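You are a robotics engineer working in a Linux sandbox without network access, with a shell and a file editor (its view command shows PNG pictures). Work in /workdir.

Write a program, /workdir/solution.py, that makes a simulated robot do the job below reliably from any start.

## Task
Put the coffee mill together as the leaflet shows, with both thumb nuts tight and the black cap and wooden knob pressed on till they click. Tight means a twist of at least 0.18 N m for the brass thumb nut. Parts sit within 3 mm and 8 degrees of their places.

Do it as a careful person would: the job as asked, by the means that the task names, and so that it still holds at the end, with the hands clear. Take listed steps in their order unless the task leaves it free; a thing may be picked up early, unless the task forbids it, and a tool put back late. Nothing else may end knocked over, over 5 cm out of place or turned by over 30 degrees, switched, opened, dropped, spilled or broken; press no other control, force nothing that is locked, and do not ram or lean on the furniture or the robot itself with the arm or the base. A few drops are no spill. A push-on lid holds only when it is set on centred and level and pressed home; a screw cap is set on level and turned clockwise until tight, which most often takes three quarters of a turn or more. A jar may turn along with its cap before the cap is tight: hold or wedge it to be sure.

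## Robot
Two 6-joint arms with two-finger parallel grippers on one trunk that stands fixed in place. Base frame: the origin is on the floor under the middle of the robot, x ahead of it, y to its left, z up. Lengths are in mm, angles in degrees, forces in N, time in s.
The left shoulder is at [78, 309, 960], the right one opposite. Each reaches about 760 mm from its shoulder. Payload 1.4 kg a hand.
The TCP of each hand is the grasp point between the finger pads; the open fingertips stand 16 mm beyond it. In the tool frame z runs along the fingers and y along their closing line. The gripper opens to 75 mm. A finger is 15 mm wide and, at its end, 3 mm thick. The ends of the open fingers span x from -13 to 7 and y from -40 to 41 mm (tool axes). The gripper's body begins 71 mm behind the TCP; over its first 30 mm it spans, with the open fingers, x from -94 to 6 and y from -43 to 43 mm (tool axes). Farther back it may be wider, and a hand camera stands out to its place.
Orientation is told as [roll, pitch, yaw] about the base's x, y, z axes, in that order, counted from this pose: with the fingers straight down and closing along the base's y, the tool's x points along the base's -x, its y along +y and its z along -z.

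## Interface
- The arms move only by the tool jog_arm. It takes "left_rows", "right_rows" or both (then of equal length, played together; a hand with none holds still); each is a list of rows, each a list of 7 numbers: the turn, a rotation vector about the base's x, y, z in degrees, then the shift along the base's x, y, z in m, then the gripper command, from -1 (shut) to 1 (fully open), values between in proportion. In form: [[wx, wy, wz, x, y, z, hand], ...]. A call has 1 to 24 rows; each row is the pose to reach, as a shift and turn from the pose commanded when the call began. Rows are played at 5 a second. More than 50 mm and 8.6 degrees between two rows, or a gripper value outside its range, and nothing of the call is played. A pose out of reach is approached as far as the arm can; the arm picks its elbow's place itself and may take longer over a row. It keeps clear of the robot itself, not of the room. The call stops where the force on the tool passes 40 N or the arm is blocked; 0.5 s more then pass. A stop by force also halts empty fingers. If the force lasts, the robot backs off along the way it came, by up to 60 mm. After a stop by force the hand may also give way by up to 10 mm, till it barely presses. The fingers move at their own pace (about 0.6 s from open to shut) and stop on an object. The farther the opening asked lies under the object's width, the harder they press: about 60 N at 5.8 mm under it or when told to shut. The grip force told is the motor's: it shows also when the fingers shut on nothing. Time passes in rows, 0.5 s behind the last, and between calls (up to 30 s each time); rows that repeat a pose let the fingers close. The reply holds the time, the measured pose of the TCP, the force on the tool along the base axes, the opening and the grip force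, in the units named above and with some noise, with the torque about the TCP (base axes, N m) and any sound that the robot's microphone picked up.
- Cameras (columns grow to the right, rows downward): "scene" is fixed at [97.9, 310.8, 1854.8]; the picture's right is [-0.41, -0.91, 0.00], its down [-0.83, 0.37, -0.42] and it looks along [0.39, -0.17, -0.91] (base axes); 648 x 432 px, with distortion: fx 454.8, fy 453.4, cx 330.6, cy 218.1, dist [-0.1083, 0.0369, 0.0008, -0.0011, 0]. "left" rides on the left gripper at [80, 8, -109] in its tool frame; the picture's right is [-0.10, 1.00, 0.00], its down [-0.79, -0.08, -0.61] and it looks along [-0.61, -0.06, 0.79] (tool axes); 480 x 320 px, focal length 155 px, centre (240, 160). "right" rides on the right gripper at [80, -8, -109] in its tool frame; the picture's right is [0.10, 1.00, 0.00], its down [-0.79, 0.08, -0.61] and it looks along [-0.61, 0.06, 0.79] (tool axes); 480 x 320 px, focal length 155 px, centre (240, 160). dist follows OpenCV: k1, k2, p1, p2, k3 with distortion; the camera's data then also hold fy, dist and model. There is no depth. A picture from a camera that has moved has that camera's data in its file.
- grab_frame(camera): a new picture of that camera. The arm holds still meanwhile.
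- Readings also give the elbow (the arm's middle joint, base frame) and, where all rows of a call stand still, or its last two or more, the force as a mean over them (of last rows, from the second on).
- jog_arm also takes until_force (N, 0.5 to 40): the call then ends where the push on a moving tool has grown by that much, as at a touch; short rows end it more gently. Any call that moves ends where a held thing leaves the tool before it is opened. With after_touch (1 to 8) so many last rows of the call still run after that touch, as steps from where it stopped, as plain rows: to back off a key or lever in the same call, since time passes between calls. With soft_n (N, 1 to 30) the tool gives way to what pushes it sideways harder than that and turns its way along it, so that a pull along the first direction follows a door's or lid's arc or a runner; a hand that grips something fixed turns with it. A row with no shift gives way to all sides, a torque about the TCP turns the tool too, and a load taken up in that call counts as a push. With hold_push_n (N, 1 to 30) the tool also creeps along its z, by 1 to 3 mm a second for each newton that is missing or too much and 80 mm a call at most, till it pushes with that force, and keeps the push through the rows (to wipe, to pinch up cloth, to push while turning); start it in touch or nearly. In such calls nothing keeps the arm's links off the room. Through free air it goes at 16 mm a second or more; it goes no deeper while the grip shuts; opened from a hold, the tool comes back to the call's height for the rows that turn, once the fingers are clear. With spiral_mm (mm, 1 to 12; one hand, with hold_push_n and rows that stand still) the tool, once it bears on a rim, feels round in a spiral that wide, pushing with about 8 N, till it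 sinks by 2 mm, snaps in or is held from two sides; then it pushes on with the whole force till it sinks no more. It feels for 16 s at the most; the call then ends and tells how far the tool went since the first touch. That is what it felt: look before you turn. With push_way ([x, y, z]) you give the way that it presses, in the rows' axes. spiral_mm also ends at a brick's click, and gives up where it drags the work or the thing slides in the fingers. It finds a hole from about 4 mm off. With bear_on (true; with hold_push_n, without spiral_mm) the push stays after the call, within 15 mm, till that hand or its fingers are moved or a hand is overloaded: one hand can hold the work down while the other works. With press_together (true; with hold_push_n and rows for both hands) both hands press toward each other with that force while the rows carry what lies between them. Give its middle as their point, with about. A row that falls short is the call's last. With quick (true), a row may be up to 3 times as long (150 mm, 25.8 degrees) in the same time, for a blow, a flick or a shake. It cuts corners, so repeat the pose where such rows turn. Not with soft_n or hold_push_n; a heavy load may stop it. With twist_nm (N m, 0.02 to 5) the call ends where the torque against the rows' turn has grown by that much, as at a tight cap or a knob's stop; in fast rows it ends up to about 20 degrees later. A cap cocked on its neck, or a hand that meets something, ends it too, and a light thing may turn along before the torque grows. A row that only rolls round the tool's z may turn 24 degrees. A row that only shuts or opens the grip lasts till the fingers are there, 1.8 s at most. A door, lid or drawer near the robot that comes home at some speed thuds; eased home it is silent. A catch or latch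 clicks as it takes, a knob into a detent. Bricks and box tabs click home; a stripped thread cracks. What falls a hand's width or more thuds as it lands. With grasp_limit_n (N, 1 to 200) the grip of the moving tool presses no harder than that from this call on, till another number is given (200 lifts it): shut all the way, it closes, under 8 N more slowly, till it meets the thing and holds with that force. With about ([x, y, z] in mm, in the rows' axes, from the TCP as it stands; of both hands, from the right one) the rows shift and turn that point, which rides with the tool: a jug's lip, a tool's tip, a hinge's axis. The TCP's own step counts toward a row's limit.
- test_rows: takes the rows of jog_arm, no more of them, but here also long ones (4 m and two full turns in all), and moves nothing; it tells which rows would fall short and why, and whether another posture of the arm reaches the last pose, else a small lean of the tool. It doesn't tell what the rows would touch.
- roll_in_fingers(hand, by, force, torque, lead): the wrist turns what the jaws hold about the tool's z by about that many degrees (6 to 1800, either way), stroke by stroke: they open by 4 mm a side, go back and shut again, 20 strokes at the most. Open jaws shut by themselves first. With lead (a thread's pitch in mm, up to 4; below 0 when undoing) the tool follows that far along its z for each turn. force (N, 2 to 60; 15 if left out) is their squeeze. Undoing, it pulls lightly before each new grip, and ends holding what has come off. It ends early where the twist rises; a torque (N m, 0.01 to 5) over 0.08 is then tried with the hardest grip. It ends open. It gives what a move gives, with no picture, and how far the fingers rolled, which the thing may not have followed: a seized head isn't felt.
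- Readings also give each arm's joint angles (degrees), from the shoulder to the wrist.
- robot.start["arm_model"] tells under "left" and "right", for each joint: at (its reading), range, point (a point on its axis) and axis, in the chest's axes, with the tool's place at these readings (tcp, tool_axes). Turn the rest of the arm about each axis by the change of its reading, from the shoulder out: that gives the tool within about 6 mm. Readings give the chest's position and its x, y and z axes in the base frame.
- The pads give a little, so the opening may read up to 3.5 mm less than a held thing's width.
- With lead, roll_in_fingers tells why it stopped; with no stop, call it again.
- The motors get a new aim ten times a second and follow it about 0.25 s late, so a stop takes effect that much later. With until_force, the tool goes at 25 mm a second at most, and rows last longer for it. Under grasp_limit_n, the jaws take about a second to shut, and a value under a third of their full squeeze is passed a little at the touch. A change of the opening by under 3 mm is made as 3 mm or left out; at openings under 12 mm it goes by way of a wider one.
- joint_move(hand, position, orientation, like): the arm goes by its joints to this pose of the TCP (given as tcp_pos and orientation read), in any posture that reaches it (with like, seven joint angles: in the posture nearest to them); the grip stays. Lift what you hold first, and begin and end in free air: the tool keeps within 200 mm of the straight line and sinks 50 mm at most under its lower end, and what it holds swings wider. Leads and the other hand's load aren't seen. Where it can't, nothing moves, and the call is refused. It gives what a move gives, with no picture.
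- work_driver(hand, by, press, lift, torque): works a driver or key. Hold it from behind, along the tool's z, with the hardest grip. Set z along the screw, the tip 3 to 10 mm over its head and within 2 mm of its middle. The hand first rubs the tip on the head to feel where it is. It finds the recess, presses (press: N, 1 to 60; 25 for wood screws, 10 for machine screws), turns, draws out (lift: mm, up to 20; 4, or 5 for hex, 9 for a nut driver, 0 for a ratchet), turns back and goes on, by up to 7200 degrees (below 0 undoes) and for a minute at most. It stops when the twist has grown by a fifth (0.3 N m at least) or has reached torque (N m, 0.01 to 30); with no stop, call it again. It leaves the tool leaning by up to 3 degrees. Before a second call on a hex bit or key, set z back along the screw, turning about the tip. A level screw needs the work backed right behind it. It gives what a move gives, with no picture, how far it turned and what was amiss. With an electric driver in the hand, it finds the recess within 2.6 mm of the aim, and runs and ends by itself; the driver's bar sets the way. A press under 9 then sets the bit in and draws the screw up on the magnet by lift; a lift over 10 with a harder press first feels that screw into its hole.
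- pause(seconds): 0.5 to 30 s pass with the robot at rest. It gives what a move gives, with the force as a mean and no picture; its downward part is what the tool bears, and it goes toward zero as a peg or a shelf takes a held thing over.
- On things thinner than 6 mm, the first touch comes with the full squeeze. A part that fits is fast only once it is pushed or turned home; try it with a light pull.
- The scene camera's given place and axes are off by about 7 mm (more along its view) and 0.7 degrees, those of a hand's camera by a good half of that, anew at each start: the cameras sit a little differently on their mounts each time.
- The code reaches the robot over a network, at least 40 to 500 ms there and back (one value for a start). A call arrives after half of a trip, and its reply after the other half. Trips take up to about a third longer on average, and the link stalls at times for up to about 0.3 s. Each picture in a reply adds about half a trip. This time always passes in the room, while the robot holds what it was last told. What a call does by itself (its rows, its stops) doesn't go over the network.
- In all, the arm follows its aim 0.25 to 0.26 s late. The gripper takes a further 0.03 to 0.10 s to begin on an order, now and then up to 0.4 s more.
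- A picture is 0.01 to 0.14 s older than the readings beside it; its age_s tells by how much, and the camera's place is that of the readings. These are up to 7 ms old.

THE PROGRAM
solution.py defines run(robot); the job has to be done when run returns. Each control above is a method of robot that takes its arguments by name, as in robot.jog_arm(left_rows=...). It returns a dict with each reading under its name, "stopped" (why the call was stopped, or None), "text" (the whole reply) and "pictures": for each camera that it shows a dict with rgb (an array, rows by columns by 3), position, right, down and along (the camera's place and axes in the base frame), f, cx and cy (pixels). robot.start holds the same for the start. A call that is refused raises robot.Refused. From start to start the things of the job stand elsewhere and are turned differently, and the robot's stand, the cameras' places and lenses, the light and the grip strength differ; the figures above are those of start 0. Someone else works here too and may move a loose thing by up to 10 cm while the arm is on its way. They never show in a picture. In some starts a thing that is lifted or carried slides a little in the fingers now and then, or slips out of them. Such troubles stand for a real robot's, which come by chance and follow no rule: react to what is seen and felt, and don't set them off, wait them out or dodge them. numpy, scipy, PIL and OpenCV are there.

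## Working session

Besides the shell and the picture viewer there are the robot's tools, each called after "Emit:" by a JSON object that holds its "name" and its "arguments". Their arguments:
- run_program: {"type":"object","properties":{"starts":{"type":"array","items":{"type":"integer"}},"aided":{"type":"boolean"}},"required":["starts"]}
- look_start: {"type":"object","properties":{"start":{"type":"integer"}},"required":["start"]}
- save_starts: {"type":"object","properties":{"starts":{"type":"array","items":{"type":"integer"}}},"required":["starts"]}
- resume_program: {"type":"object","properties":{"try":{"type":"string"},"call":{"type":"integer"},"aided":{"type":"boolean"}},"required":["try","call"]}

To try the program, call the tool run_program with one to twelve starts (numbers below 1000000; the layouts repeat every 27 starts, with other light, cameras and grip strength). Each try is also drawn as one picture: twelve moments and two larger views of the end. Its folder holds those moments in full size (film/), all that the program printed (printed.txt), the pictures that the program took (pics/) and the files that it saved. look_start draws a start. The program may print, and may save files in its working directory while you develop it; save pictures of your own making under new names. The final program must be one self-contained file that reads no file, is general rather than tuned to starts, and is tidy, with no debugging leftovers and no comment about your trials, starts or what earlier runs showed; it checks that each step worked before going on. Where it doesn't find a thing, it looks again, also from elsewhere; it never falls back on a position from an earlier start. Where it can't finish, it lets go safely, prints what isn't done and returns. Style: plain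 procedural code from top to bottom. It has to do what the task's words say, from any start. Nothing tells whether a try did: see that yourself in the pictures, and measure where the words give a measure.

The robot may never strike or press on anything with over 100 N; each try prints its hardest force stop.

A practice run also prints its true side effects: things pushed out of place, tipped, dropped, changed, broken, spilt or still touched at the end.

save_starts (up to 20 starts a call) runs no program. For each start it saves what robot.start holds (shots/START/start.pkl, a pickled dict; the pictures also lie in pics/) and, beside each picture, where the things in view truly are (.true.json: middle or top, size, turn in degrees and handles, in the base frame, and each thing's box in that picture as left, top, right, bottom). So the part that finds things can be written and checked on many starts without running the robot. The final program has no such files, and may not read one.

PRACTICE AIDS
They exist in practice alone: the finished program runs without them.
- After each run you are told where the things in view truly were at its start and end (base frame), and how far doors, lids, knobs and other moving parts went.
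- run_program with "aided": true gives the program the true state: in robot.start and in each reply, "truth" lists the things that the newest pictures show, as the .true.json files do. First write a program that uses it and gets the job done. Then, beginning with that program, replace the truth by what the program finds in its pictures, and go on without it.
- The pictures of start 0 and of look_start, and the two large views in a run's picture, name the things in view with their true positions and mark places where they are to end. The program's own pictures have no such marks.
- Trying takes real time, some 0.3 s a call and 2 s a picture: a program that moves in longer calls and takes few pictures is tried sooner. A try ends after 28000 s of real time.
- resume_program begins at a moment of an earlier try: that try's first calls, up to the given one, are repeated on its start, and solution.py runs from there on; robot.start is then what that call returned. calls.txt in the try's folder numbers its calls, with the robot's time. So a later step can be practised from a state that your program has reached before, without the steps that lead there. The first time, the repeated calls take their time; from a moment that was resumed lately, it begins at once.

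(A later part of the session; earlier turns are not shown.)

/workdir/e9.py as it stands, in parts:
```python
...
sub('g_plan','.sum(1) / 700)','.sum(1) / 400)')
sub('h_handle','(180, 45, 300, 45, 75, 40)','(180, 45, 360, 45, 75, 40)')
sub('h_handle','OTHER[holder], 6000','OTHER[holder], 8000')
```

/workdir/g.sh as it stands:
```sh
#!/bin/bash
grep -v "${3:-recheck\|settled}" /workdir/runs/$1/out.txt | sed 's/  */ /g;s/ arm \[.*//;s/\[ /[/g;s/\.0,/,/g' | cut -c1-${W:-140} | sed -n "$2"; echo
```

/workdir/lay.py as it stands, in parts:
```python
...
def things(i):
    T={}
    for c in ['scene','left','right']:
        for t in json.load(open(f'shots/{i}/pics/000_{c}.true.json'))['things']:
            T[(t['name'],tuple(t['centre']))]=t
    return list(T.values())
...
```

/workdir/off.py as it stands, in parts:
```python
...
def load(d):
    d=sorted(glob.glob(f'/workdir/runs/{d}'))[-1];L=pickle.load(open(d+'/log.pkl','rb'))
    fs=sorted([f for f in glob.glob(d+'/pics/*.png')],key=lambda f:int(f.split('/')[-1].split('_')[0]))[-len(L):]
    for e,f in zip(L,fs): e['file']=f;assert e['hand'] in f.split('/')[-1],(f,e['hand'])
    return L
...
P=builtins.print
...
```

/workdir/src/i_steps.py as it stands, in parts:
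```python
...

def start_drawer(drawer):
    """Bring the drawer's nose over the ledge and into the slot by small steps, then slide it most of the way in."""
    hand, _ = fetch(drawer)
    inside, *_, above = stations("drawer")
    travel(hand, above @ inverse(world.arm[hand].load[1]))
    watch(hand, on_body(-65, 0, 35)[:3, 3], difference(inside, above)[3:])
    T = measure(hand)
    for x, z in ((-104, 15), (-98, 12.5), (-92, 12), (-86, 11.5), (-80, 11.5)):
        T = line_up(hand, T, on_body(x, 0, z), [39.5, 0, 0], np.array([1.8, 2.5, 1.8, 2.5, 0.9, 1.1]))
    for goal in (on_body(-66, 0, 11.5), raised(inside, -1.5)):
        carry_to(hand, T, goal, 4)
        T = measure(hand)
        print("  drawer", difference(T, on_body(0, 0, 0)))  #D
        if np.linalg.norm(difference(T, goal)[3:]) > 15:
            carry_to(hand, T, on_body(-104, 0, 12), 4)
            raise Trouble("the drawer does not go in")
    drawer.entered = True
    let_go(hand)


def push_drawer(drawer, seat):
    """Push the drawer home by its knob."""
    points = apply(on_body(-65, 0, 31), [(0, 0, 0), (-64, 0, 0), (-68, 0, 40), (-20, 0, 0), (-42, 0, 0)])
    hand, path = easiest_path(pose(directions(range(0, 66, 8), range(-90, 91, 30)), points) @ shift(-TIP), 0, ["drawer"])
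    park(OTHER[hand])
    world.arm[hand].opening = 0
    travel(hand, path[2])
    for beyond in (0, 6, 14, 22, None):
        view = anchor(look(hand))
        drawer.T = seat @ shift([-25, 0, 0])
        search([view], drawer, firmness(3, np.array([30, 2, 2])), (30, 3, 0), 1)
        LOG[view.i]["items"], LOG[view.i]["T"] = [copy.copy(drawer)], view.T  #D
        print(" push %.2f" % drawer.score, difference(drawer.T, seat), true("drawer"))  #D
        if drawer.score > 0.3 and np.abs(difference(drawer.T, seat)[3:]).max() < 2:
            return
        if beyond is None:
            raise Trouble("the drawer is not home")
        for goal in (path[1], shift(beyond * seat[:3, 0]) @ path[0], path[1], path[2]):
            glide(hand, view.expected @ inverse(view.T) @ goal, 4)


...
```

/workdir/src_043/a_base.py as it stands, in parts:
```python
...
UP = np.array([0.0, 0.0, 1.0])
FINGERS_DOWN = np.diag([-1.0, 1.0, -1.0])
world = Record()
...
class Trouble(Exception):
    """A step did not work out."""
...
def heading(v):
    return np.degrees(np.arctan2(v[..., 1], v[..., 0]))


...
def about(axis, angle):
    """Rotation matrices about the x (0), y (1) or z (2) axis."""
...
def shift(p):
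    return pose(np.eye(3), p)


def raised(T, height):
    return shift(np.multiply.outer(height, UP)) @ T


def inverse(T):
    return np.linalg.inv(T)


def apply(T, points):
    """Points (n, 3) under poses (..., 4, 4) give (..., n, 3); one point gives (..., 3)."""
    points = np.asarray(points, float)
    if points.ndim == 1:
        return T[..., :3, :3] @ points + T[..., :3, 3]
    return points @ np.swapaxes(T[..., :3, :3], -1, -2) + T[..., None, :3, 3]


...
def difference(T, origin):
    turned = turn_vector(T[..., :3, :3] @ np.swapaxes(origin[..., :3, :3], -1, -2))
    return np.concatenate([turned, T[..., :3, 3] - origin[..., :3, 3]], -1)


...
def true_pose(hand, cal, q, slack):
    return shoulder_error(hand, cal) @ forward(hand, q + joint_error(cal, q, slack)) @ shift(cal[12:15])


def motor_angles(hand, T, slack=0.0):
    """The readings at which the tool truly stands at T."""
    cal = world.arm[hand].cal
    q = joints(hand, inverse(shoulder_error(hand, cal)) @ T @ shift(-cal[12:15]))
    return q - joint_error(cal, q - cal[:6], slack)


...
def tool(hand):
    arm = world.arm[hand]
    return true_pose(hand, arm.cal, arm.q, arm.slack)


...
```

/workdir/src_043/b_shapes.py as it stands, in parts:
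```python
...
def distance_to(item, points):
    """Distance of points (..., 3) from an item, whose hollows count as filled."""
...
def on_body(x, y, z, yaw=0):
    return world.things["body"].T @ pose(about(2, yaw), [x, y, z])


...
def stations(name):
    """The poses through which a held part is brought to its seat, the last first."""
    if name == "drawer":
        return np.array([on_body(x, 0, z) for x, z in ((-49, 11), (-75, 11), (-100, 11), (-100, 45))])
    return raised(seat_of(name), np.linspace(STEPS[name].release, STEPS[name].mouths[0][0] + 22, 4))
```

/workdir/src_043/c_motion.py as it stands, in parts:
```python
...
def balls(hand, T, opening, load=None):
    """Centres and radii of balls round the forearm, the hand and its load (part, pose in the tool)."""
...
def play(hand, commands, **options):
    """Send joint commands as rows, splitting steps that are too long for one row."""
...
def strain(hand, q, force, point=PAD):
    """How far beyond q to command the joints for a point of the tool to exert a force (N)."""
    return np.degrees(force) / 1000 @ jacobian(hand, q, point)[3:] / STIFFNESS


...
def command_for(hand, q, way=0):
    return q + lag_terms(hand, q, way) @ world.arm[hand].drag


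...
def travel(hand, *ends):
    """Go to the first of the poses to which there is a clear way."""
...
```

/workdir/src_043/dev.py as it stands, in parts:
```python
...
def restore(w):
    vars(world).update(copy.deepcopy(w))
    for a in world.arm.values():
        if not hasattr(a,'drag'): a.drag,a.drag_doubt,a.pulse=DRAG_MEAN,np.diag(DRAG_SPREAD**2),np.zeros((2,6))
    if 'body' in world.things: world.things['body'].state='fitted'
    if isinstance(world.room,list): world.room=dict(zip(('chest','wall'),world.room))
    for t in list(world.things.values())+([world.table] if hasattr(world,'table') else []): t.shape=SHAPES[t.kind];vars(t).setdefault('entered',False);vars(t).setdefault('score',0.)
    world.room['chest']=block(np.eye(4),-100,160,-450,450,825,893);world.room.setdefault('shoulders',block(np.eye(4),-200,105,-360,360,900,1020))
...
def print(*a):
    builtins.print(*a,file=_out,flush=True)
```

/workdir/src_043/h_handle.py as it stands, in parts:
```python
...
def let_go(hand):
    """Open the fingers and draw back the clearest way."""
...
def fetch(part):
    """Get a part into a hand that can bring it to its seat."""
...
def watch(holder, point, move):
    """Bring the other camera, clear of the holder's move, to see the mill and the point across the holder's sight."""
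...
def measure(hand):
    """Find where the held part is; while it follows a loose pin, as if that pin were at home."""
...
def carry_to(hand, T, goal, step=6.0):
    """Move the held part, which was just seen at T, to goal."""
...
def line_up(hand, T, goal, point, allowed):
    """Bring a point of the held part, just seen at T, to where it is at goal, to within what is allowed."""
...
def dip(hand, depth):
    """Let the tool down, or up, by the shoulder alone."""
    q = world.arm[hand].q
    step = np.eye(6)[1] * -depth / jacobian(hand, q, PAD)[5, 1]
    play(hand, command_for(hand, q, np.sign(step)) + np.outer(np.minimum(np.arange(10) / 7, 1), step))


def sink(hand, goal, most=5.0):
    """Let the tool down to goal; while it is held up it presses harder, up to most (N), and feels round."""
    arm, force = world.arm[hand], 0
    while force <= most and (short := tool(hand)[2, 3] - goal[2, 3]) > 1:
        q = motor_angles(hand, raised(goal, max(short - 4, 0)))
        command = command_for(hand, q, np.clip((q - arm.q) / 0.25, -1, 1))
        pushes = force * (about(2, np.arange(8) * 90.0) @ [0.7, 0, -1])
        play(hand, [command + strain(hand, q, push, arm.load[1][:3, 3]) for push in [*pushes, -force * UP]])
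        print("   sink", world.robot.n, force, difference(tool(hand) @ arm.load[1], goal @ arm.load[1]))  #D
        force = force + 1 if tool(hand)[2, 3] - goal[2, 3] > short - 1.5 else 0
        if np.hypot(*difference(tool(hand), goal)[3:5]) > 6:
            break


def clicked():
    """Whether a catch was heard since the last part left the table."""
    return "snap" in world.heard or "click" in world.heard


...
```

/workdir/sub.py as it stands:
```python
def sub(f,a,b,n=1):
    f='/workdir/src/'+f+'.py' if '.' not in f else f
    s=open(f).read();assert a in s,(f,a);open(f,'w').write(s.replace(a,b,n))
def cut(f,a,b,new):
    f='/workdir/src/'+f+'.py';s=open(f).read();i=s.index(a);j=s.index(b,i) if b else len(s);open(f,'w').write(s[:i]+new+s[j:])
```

View /workdir/v/a.png

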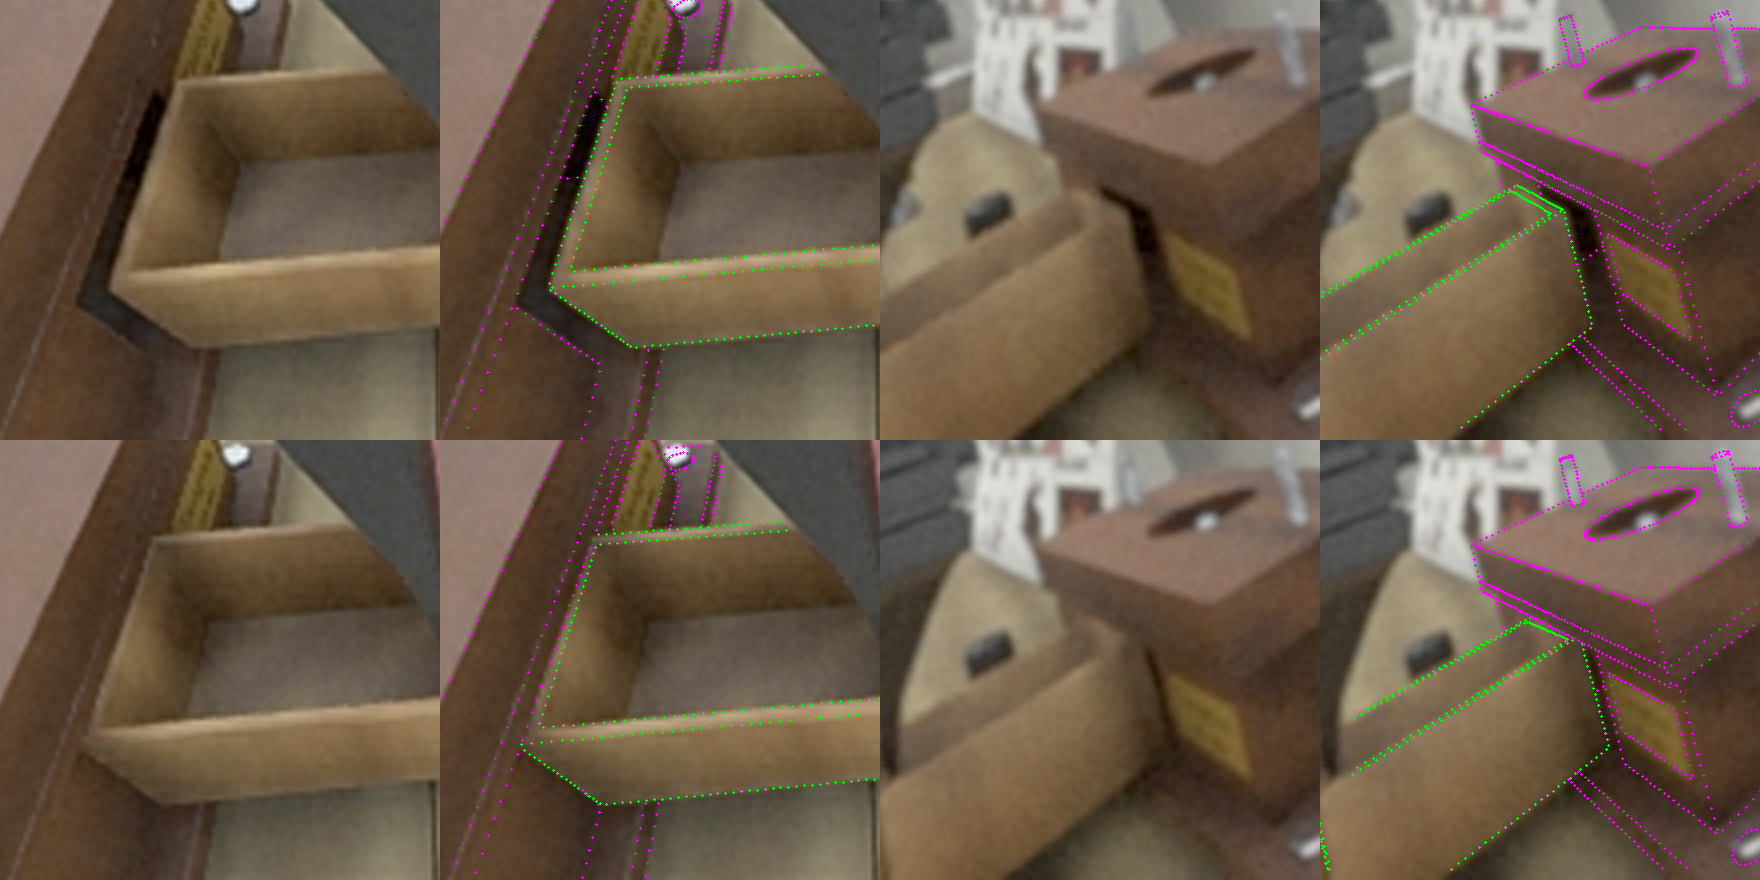

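```bash
cd /workdir && cat > e10.py <<'EOF'
from sub import *
cut('h_handle','def sink','def clicked','''def sink(hand, goal, most=5.0, axes=FINGERS_DOWN, point=(0, 0, 0)):
    """Lead the tool to goal along the last of the axes.

    While the point of its load is held up, it presses harder and harder, up to most (N), and feels round.
    """
    arm, force = world.arm[hand], 0
    point = apply(arm.load[1], point)
    miss = (apply(goal, point) - apply(tool(hand), point)) @ axes
    while force <= most and miss[2] > 1:
        q = motor_angles(hand, shift(-max(miss[2] - 4, 0) * axes[:, 2]) @ goal)
        command = command_for(hand, q, np.clip((q - arm.q) / 0.25, -1, 1))
        pushes = np.vstack([about(2, np.arange(8) * 90.0) @ [0.7, 0, 1], UP]) + np.clip(miss / 5, -0.5, 0.5) * [1, 1, 0]
        play(hand, command + strain(hand, q, force * pushes @ axes.T, point))
        before, miss = miss, (apply(goal, point) - apply(tool(hand), point)) @ axes
        print("   sink", world.robot.n, force, miss, difference(tool(hand), goal)[:3])  #D
        force = force + 1 if miss[2] > before[2] - 1.5 else 0
        if np.hypot(*miss[:2]) > 7:
            break


''')
cut('i_steps','def start_drawer','def push_drawer','''def start_drawer(drawer):
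    """Line the drawer's nose up over the ledge, feel it into the slot and slide it half way in."""
    hand, _ = fetch(drawer)
    inside, *_, above = stations("drawer")
    travel(hand, above @ inverse(world.arm[hand].load[1]))
    watch(hand, on_body(-65, 0, 35)[:3, 3], difference(inside, above)[3:])
    T, nose = measure(hand), [39.5, 0, 12]
    for _ in range(6):
        carry_to(hand, T, on_body(-101, 0, 15), 4)
        T = line_up(hand, measure(hand), on_body(-92, 0, 14.5), nose, np.array([1.5, 2, 1.8, 2, 0.9, 1.6]))
        landed, entered = [on_body(x, 0, 10.5) @ inverse(T) @ tool(hand) for x in (-90, -75)]
        dip(hand, tool(hand)[2, 3] - landed[2, 3])
        sink(hand, entered, 4, inside[:3, :3] @ about(1, 90), nose)
        T = measure(hand)
        print("  drawer", world.robot.n, difference(T, on_body(0, 0, 0)))  #D
        if apply(inverse(inside), T[:3, 3])[0] > -32:
            for goal in (on_body(-62, 0, 11), raised(inside, -1)):
                carry_to(hand, T, goal, 4)
                T = measure(hand)
            print("  drawer", world.robot.n, difference(T, on_body(0, 0, 0)))  #D
            drawer.entered = True
            return let_go(hand)
    carry_to(hand, T, on_body(-104, 0, 12), 4)
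    raise Trouble("the drawer does not go in")


''')
sub('i_steps','''        landed, entered = [on_body(x, 0, 10.5) @ inverse(T) @ tool(hand) for x in (-90, -75)]
        dip(hand, tool(hand)[2, 3] - landed[2, 3])
''','''        entered = on_body(-75, 0, 10.5) @ inverse(T) @ tool(hand)
        dip(hand, apply(T, nose)[2] - apply(inside, nose)[2])
''')
EOF
python e10.py; ./g.sh 043_start35 '/^  drawer/,/MARK dr/p' "in hand\|recheck\|settled\|line" | cut -c1-110;  ./g.sh 043_start29 '/MARK survey/,+14p' "xx" | cut -c1-170; W=260 ./g.sh 043_start40 '/MARK survey/,$p' "xx" | cut -c1-230;  W=230 ./g.sh 043_start32 '/MARK survey/,/MARK clear/p' "xx"; grep "^Trouble" -B3 -A1 runs/043_start32/out.txt | sed 's/  */ /g'| cut -c1-200
```

```text
MARK survey 58
lid 1.13 hopper 0.91 drawer 0.78 crank 1.05 dial 1.03 ring 0.72 knob 0.95 spindle 1.00 cap 0.97 left nu 1.18 right n 1.11 bush 0.90
 away ring right CRAMPED merit 0.7 gap 3.0 room 19 slant 6 rise 5.0 w 4
 recheck 0.65 145 [0. 0.67 2.38 -0.14]
 recheck 0.55 139 [0.58 0.16 0.18 -0.33]
 recheck 0.56 120 [1. 0.16 0.72 -0.86]
 settled [-0.39 -0.61 -0.4 -0.74 -0.13 -0.02]
 width 6.3 54.0
 KEY 89 the right forearm leant on something, up to 10 N 
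 KEY 89 stopped in row 9 (right hand) the arm was blocked; the commanded pose is now the measured one
Trouble: the right arm was stopped: stopped in row 9 (right hand): the arm was blocked; the commanded pose is now the measured one
 TROUBLE at 90 ['clear_the_way', 'move_away', 'pick', 'glide', 'follow', 'play', 'play'] []
 in hand 0.48 0.48 101 [0.04 0.71 0. -1.12 -0.34 0.77]
 down [0.29 -0.63 -0. 2.88 1.62 1.4 ]
Trouble: the knob or its place cannot be reached

MARK survey 61
lid 1.10 hopper 0.90 drawer 0.70 crank 1.05 dial 1.04 ring 0.78 knob 0.82 spindle 0.89 cap 0.99 left nu 1.01 right n 0.88 bush 0.91
 away ring right CRAMPED merit 7.5 gap 7.5 room 20 slant 0 rise 0.0 w 4
 KEY 62 stopped in row 21 (right hand) the force on the tool passed its limit at 40 N (the readings are from after the stop); the commanded pose is now the measured one
Trouble: the right arm was stopped: stopped in row 21 (right hand): the force on the tool passed its limit at 40 N (the readings are from after the stop); the commanded pose is now the measured one
 TROUBLE at 63 ['clear_the_way', 'move_away', 'pick', 'travel', 'follow', 'play', 'play'] []
 away ring right CRAMPED merit 7.5 gap 7.5 room 20 slant 0 rise 0.0 w 4
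 recheck 0.47 136 [-0.04 0.96 -3.07 0.68]
 recheck 0.33 114 [2.54 2.23 3.97 0.9 ]
 KEY 78 stopped in row 10 (right hand) the force on the tool passed its limit at 40 N (the readings are from after the stop); the commanded pose is now the measured one
Trouble: the right arm was stopped: stopped in row 10 (right hand): the force on the tool passed its limit at 40 N (the readings are from after the stop); the commanded pose is now the measured one
 TROUBLE at 79 ['clear_the_way', 'move_away', 'pick', 'glide', 'follow', 'play', 'play'] []
 away ring left CRAMPED merit 6.4 gap 7.8 room 43 slant -24 rise 0.0 w 4
 recheck 0.58 173 [0.13 -3.01 0.24 -1.37]
 KEY 89 the left forearm leant on something, up to 18 N 
 KEY 89 stopped in row 2 (left hand) the arm was blocked (forearm on something outside); the commanded pose is now the measured one
 KEY 90 the left forearm leant on something, up to 14 N 
Trouble: the left arm was stopped: stopped in row 2 (left hand): the arm was blocked (forearm on something outside); the commanded pose is now the measured one
 TROUBLE at 90 ['clear_the_way', 'move_away', 'pick', 'settle', 'pulse', 'play', 'play'] []
 away ring right CRAMPED merit 5.9 gap 6.2 room 21 slant -6 rise 0.0 w 4
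 KEY 91 the left forearm leant on something, up to 13 N 
 KEY 93 stopped in row 20 (right hand) the force on the tool passed its limit at 59 N (the readings are from after the stop); the commanded pose is now the measured one
Trouble: the right arm was stopped: stopped in row 20 (right hand): the force on the tool passed its limit at 59 N (the readings are from after the stop); the commanded pose is now the measured one
 TROUBLE at 94 ['clear_the_way', 'move_away', 'pick', 'travel', 'follow', 'play', 'play'] []
 away ring right CRAMPED merit 5.9 gap 6.2 room 21 slant -6 rise 0.0 w 4
 KEY 95 stopped in row 5 (right hand) the force on the tool passed its limit at 44 N (the readings are from after the stop); the commanded pose is now the measured one
Trouble: the right arm was stopped: stopped in row 5 (right hand): the force on the tool passed its limit at 44 N (the readings are from after the stop); the commanded pose is now the measured one
 TROUBLE at 96 ['clear_the_way', 'move_away', 'pick', 'travel', 'follow', 'play', 'play'] []
 away ring right CRAMPED merit 5.9 gap 6.2 room 21 slant -6 rise 0.0 w 4
 KEY 97 stopped in row 5 (right hand) the force on the tool passed its limit at 40 N (the readings are from after the stop); the commanded pose is now the measured one
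Trouble: the right arm was stopped: stopped in row 5 (right hand): the force on the tool passed its limit at 40 N (the readings are from after the stop); the commanded pose is now the measured one
 TROUBLE at 98 ['clear_the_way', 'move_away', 'pick', 'travel', 'follow', 'play', 'play'] []
 away ring right CRAMPED merit 5.9 gap 6.2 room 21 slant -6 rise 0.0 w 4
 KEY 99 stopped in row 5 (right hand) the force on the tool passed its limit at 40 N (the readings are from after the stop); the commanded pose is now the measured one
Trouble: the right arm was stopped: stopped in row 5 (right hand): the force on the tool passed its limit at 40 N (the readings are from after the stop); the commanded pose is now the measured one
 TROUBLE at 100 ['clear_the_way', 'move_away', 'pick', 'travel', 'follow', 'play', 'play'] []
 away ring right CRAMPED merit 5.9 gap 6.2 room 21 slant -6 rise 0.0 w 4
 recheck 0.43 112 [0.05 0.97 -6.31 0.62]
 recheck 0.42 109 [1.26 -1.61 -2.31 -2.03]
 recheck 0.57 79 [2.16 0.98 2.09 -1.03]
 settled [-0.66 -3.08 -2.44 -2.58 0.25 -5.14]
 width 9.6 52.7
 in hand 0.46 0.70 80 [0.09 -1.8 -0.16 4.61 -0.05 -5.28]
 down [0.23 -0.71 0.1 2.5 0.79 0.65]
 away bush left CRAMPED merit -1.9 gap -1.9 room 52 slant 0 rise 0.0 w 26
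 KEY 147 stopped in row 19 (left hand) the force on the tool passed its limit at 40 N (the readings are from after the stop); the commanded pose is now the measured one
Trouble: the left arm was stopped: stopped in row 19 (left hand): the force on the tool passed its limit at 40 N (the readings are from after the stop); the commanded pose is now the measured one
 TROUBLE at 148 ['clear_the_way', 'move_away', 'pick', 'travel', 'follow', 'play', 'play'] []
^^^^^^^^^^^^^^^^^^^^^^^^
 File "solution.py", line 655, in travel
 follow(hand, path, rest=3)
 ~~~~~~^^^^^^^^^^^^^^^^^^^^
 File "solution.py", line 565, in follow
 play(hand, commands + commands[-1:] * rest)
 ~~~~^^^^^^^^^^^^^^^^^^^^^^^^^^^^^^^^^^^^^^^
 File "solution.py", line 2116, in play
 try: _play(hand,commands,**o)
 ~~~~~^^^^^^^^^^^^^^^^^^^
 File "solution.py", line 515, in play
 raise Trouble(f"the {hand} arm was stopped: {reason or 'out of reach'}")
<run_path>.Trouble: the left arm was stopped: stopped in row 19 (left hand): the force on the tool passed its limit at 40 N (the readings are from after the stop); the commanded pose is now the measured one

END 389 121

MARK survey 62
lid 1.17 hopper 0.84 drawer 0.70 crank 0.80 dial 1.10 ring 0.98 knob 0.73 spindle 0.87 cap 1.09 left nu 1.09 right n 1.10 bush 0.85
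 away spindle right 0.29 0.99 0.98 w 9
 recheck 0.49 79 [0. 0.55 -0.76 -0.26]
 recheck 0.52 99 [-0.84 -0.8 1.19 0.07]
 recheck 0.53 116 [-1.73 -0.15 0.41 0.08]
 settled [-0.39 -0.13 0.77 0.65 -0.29 -0.15]
 width 7.2 50.0
 in hand 0.51 0.51 74 [0.31 -0.17 -0.04 -0.08 0.66 -0.2 ]
 in hand 0.50 0.50 74 [-0.18 0.01 0.03 0.08 0.16 -0.09]
 down [0.01 -0.12 -0.23 -0.57 -1.17 0.69]
 away bush left CRAMPED merit 0.8 gap 3.1 room 5 slant 12 rise 0.0 w 26
 recheck hidden
 recheck hidden
 recheck hidden
 KEY 103 stopped in row 4 (left hand) the force on the tool passed its limit at 40 N (the readings are from after the stop); the commanded pose is now the measured one
Trouble: the left arm was stopped: stopped in row 4 (left hand): the force on the tool passed its limit at 40 N (the readings are from after the stop); the commanded pose is now the measured one
 TROUBLE at 104 ['clear_the_way', 'move_away', 'pick', 'settle', 'pulse', 'play', 'play'] []
 away bush left CRAMPED merit 0.8 gap 3.1 room 5 slant 12 rise 0.0 w 26
 KEY 105 stopped in row 17 (left hand) the force on the tool passed its limit at 40 N (the readings are from after the stop); the commanded pose is now the measured one
Trouble: the left arm was stopped: stopped in row 17 (left hand): the force on the tool passed its limit at 40 N (the readings are from after the stop); the commanded pose is now the measured one
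 TROUBLE at 106 ['clear_the_way', 'move_away', 'pick', 'travel', 'follow', 'play', 'play'] []
 away bush left CRAMPED merit 0.8 gap 3.1 room 5 slant 12 rise 0.0 w 26
 recheck hidden
 recheck hidden
 recheck hidden
 settled [-0.61 0.01 0.39 -0.16 0.09 0.12]
 width 25.8 50.1
 KEY 130 stopped in row 8 (left hand) the held thing left the tool; the commanded pose is now the measured one
Trouble: the left arm was stopped: stopped in row 8 (left hand): the held thing left the tool; the commanded pose is now the measured one
 TROUBLE at 131 ['clear_the_way', 'move_away', 'pick', 'glide', 'follow', 'play', 'play'] []
 FOUND bush [607.68 30.71 739.84] [607.66 24.53 782.83]
 away bush left CRAMPED merit -1.5 gap 1.0 room 13 slant 12 rise 2.5 w 26
 recheck hidden
 recheck hidden
 recheck hidden
 settled [-0.05 0.31 -0.2 0.5 -0.36 -1.41]
 width 25.8 49.7
 in hand 0.43 0.43 43 [-0.6 -0.04 0.28 -1.27 0.21 -0.34]
 down [0.21 0.05 -0.01 -0.12 -0.25 0.66]
MARK clear 194

 recheck hidden
 recheck hidden
 KEY 103 stopped in row 4 (left hand) the force on the tool passed its limit at 40 N (the readings are from after the stop); the commanded pose is now the measured one
Trouble: the left arm was stopped: stopped in row 4 (left hand): the force on the tool passed its limit at 40 N (the readings are from after the stop); the commanded pose is now the measured one
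 TROUBLE at 104 ['clear_the_way', 'move_away', 'pick', 'settle', 'pulse', 'play', 'play'] []
 away bush left CRAMPED merit 0.8 gap 3.1 room 5 slant 12 rise 0.0 w 26
 KEY 105 stopped in row 17 (left hand) the force on the tool passed its limit at 40 N (the readings are from after the stop); the commanded pose is now the measured one
Trouble: the left arm was stopped: stopped in row 17 (left hand): the force on the tool passed its limit at 40 N (the readings are from after the stop); the commanded pose is now the measured one
 TROUBLE at 106 ['clear_the_way', 'move_away', 'pick', 'travel', 'follow', 'play', 'play'] []
--
 settled [-0.61 0.01 0.39 -0.16 0.09 0.12]
 width 25.8 50.1
 KEY 130 stopped in row 8 (left hand) the held thing left the tool; the commanded pose is now the measured one
Trouble: the left arm was stopped: stopped in row 8 (left hand): the held thing left the tool; the commanded pose is now the measured one
 TROUBLE at 131 ['clear_the_way', 'move_away', 'pick', 'glide', 'follow', 'play', 'play'] []
```

```bash
cd /workdir && cat > t3.py <<'EOF'
from off import *
for f in sorted(glob.glob('runs/0[34][39]_*/w_survey.pkl')):
    restore(pickle.load(open(f,'rb')));B=inverse(world.things['body'].T)
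    d=difference(B@world.table.T,np.eye(4));l=B@world.things['leaflet'].T
    P(f[5:16],d[2:5].round(1),l[:2,3].round(),heading(l[:3,0]).round(),end=' | ')
P()
for run,ns in (('043_start40',(62,78,89,93,95,97,147)),('043_start32',(103,105,129,130)),('043_start29',(88,89))):
    restore(pickle.load(open(f'runs/{run}/w_survey.pkl','rb')))
    for h,n,c,q,F,M,_ in pickle.load(open(f'runs/{run}/forces.pkl','rb')):
        if n in ns or n-1 in ns and np.allclose(c,q,atol=.3):
            T=true_pose(h,world.arm[h].cal,q,0);ce,r=balls(h,T,20 if n<140 and run!='043_start32' else 42)
            g={k:distance_to(t,ce)-r for k,t in {**world.things,**world.room}.items() if k not in('ring','bush')}
            P(run[-2:],n,h,apply(inverse(world.things['body'].T),T[:3,3]).round(),q.round(),np.round(F),[(k,int(g[k].min()),int(g[k].argmin())) for k in sorted(g,key=lambda k:g[k].min())[:3]])
EOF
python t3.py; sed -n '62,64p;93,94p' runs/043_start40/calls.txt | cut -c1-250
```

```text
039_start0/ [0.1 6.3 7.7] [ 31. 360.] -0.0 | 039_start10 [0.2 5.1 5.3] [ 16. 359.] 0.0 | 039_start11 [0.3 3.7 7.1] [  9. 342.] -3.0 | 039_start12 [-0.1 -1.5  3. ] [ 35. 345.] 0.0 | 039_start14 [-0.3  3.6  4.7] [ 15. 363.] 0.0 | 039_start15 [0.4 4.7 8.9] [ 33. 348.] 1.0 | 039_start16 [0.1 5.2 6.6] [ 35. 345.] 0.0 | 039_start17 [-0.3  4.5  6.1] [ 12. 348.] 3.0 | 039_start4/ [0.5 2.9 9.7] [ 21. 344.] 2.0 | 039_start6/ [ 0.4  4.9 -2.7] [  7. 361.] 3.0 | 039_start7/ [-0.   5.8  6.8] [ 29. 359.] -4.0 | 039_start8/ [-0.   6.8  9.4] [  4. 365.] -1.0 | 043_start15 [0.1 5.  9.8] [ 45. 344.] -3.0 | 043_start17 [-0.1  4.7  6.5] [ 13. 348.] 3.0 | 043_start25 [-0.   4.8  8.3] [  7. 362.] -0.0 | 043_start28 [0.  4.8 7.5] [ 37. 348.] 0.0 | 043_start29 [0.  4.7 8.9] [ 27. 370.] -1.0 | 043_start30 [0.  4.1 7.7] [ -1. 360.]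 -0.0 | 043_start32 [0.  5.  7.9] [ 15. 354.] -4.0 | 043_start35 [-0.1  4.2  4.9] [  4. 356.] -4.0 | 043_start37 [0.1 4.7 7.8] [ 17. 360.] 0.0 | 043_start40 [0.1 4.6 8.3] [ 34. 345.] 0.0 | 
40 63 right [ 107. -128.  122.] [23. 67. 37. 35. 21. 16.] [-2. -0.  0.] [('wall', 13, 51), ('chest', 40, 63), ('shoulders', 51, 65)]
40 79 right [111. -95.  48.] [25. 78. 34. 25. 27. 20.] [-2. -1.  1.] [('wall', 9, 51), ('hopper', 10, 61), ('body', 16, 16)]
40 90 left [137. -81.  78.] [-18.  63.  59.  13. -31. -46.] [-0. -0. -1.] [('wall', 1, 62), ('leaflet', 34, 63), ('body', 37, 63)]
40 148 left [101.  21. 131.] [-11.  46.  72.  26. -24. -29.] [-0.  0.  1.] [('wall', 8, 20), ('leaflet', 25, 62), ('chest', 32, 64)]
32 104 left [89. 20. 20.] [-26.  77.  33.  43.   2.  28.] [-6.  4. -0.] [('body', 0, 61), ('wall', 3, 41), ('leaflet', 36, 62)]
32 129 left [90. 18. 25.] [-26.  75.  35.  41.   2.  28.] [-2.  2.  0.] [('body', 3, 16), ('wall', 4, 41), ('leaflet', 37, 62)]
32 131 left [94. 16. 68.] [-26.  73.  30.  47.   2.  28.] [ 2.  0. -1.] [('wall', 2, 41), ('body', 22, 13), ('chest', 37, 63)]
29 88 right [102. -16.  27.] [25. 73. 42. 32. 22. 35.] [ 3.  2. -0.] [('body', 1, 44), ('wall', 3, 62), ('chest', 39, 56)]
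29 90 right [100. -17.  55.] [25. 71. 38. 38. 22. 35.] [-1. -0. -1.] [('wall', 2, 62), ('body', 13, 16), ('shoulders', 42, 65)]
62 202.7 s jog_arm
63 203.8 s joint_move
64 217.1 s jog_arm
93 297.0 s jog_arm
94 298.1 s joint_move
```

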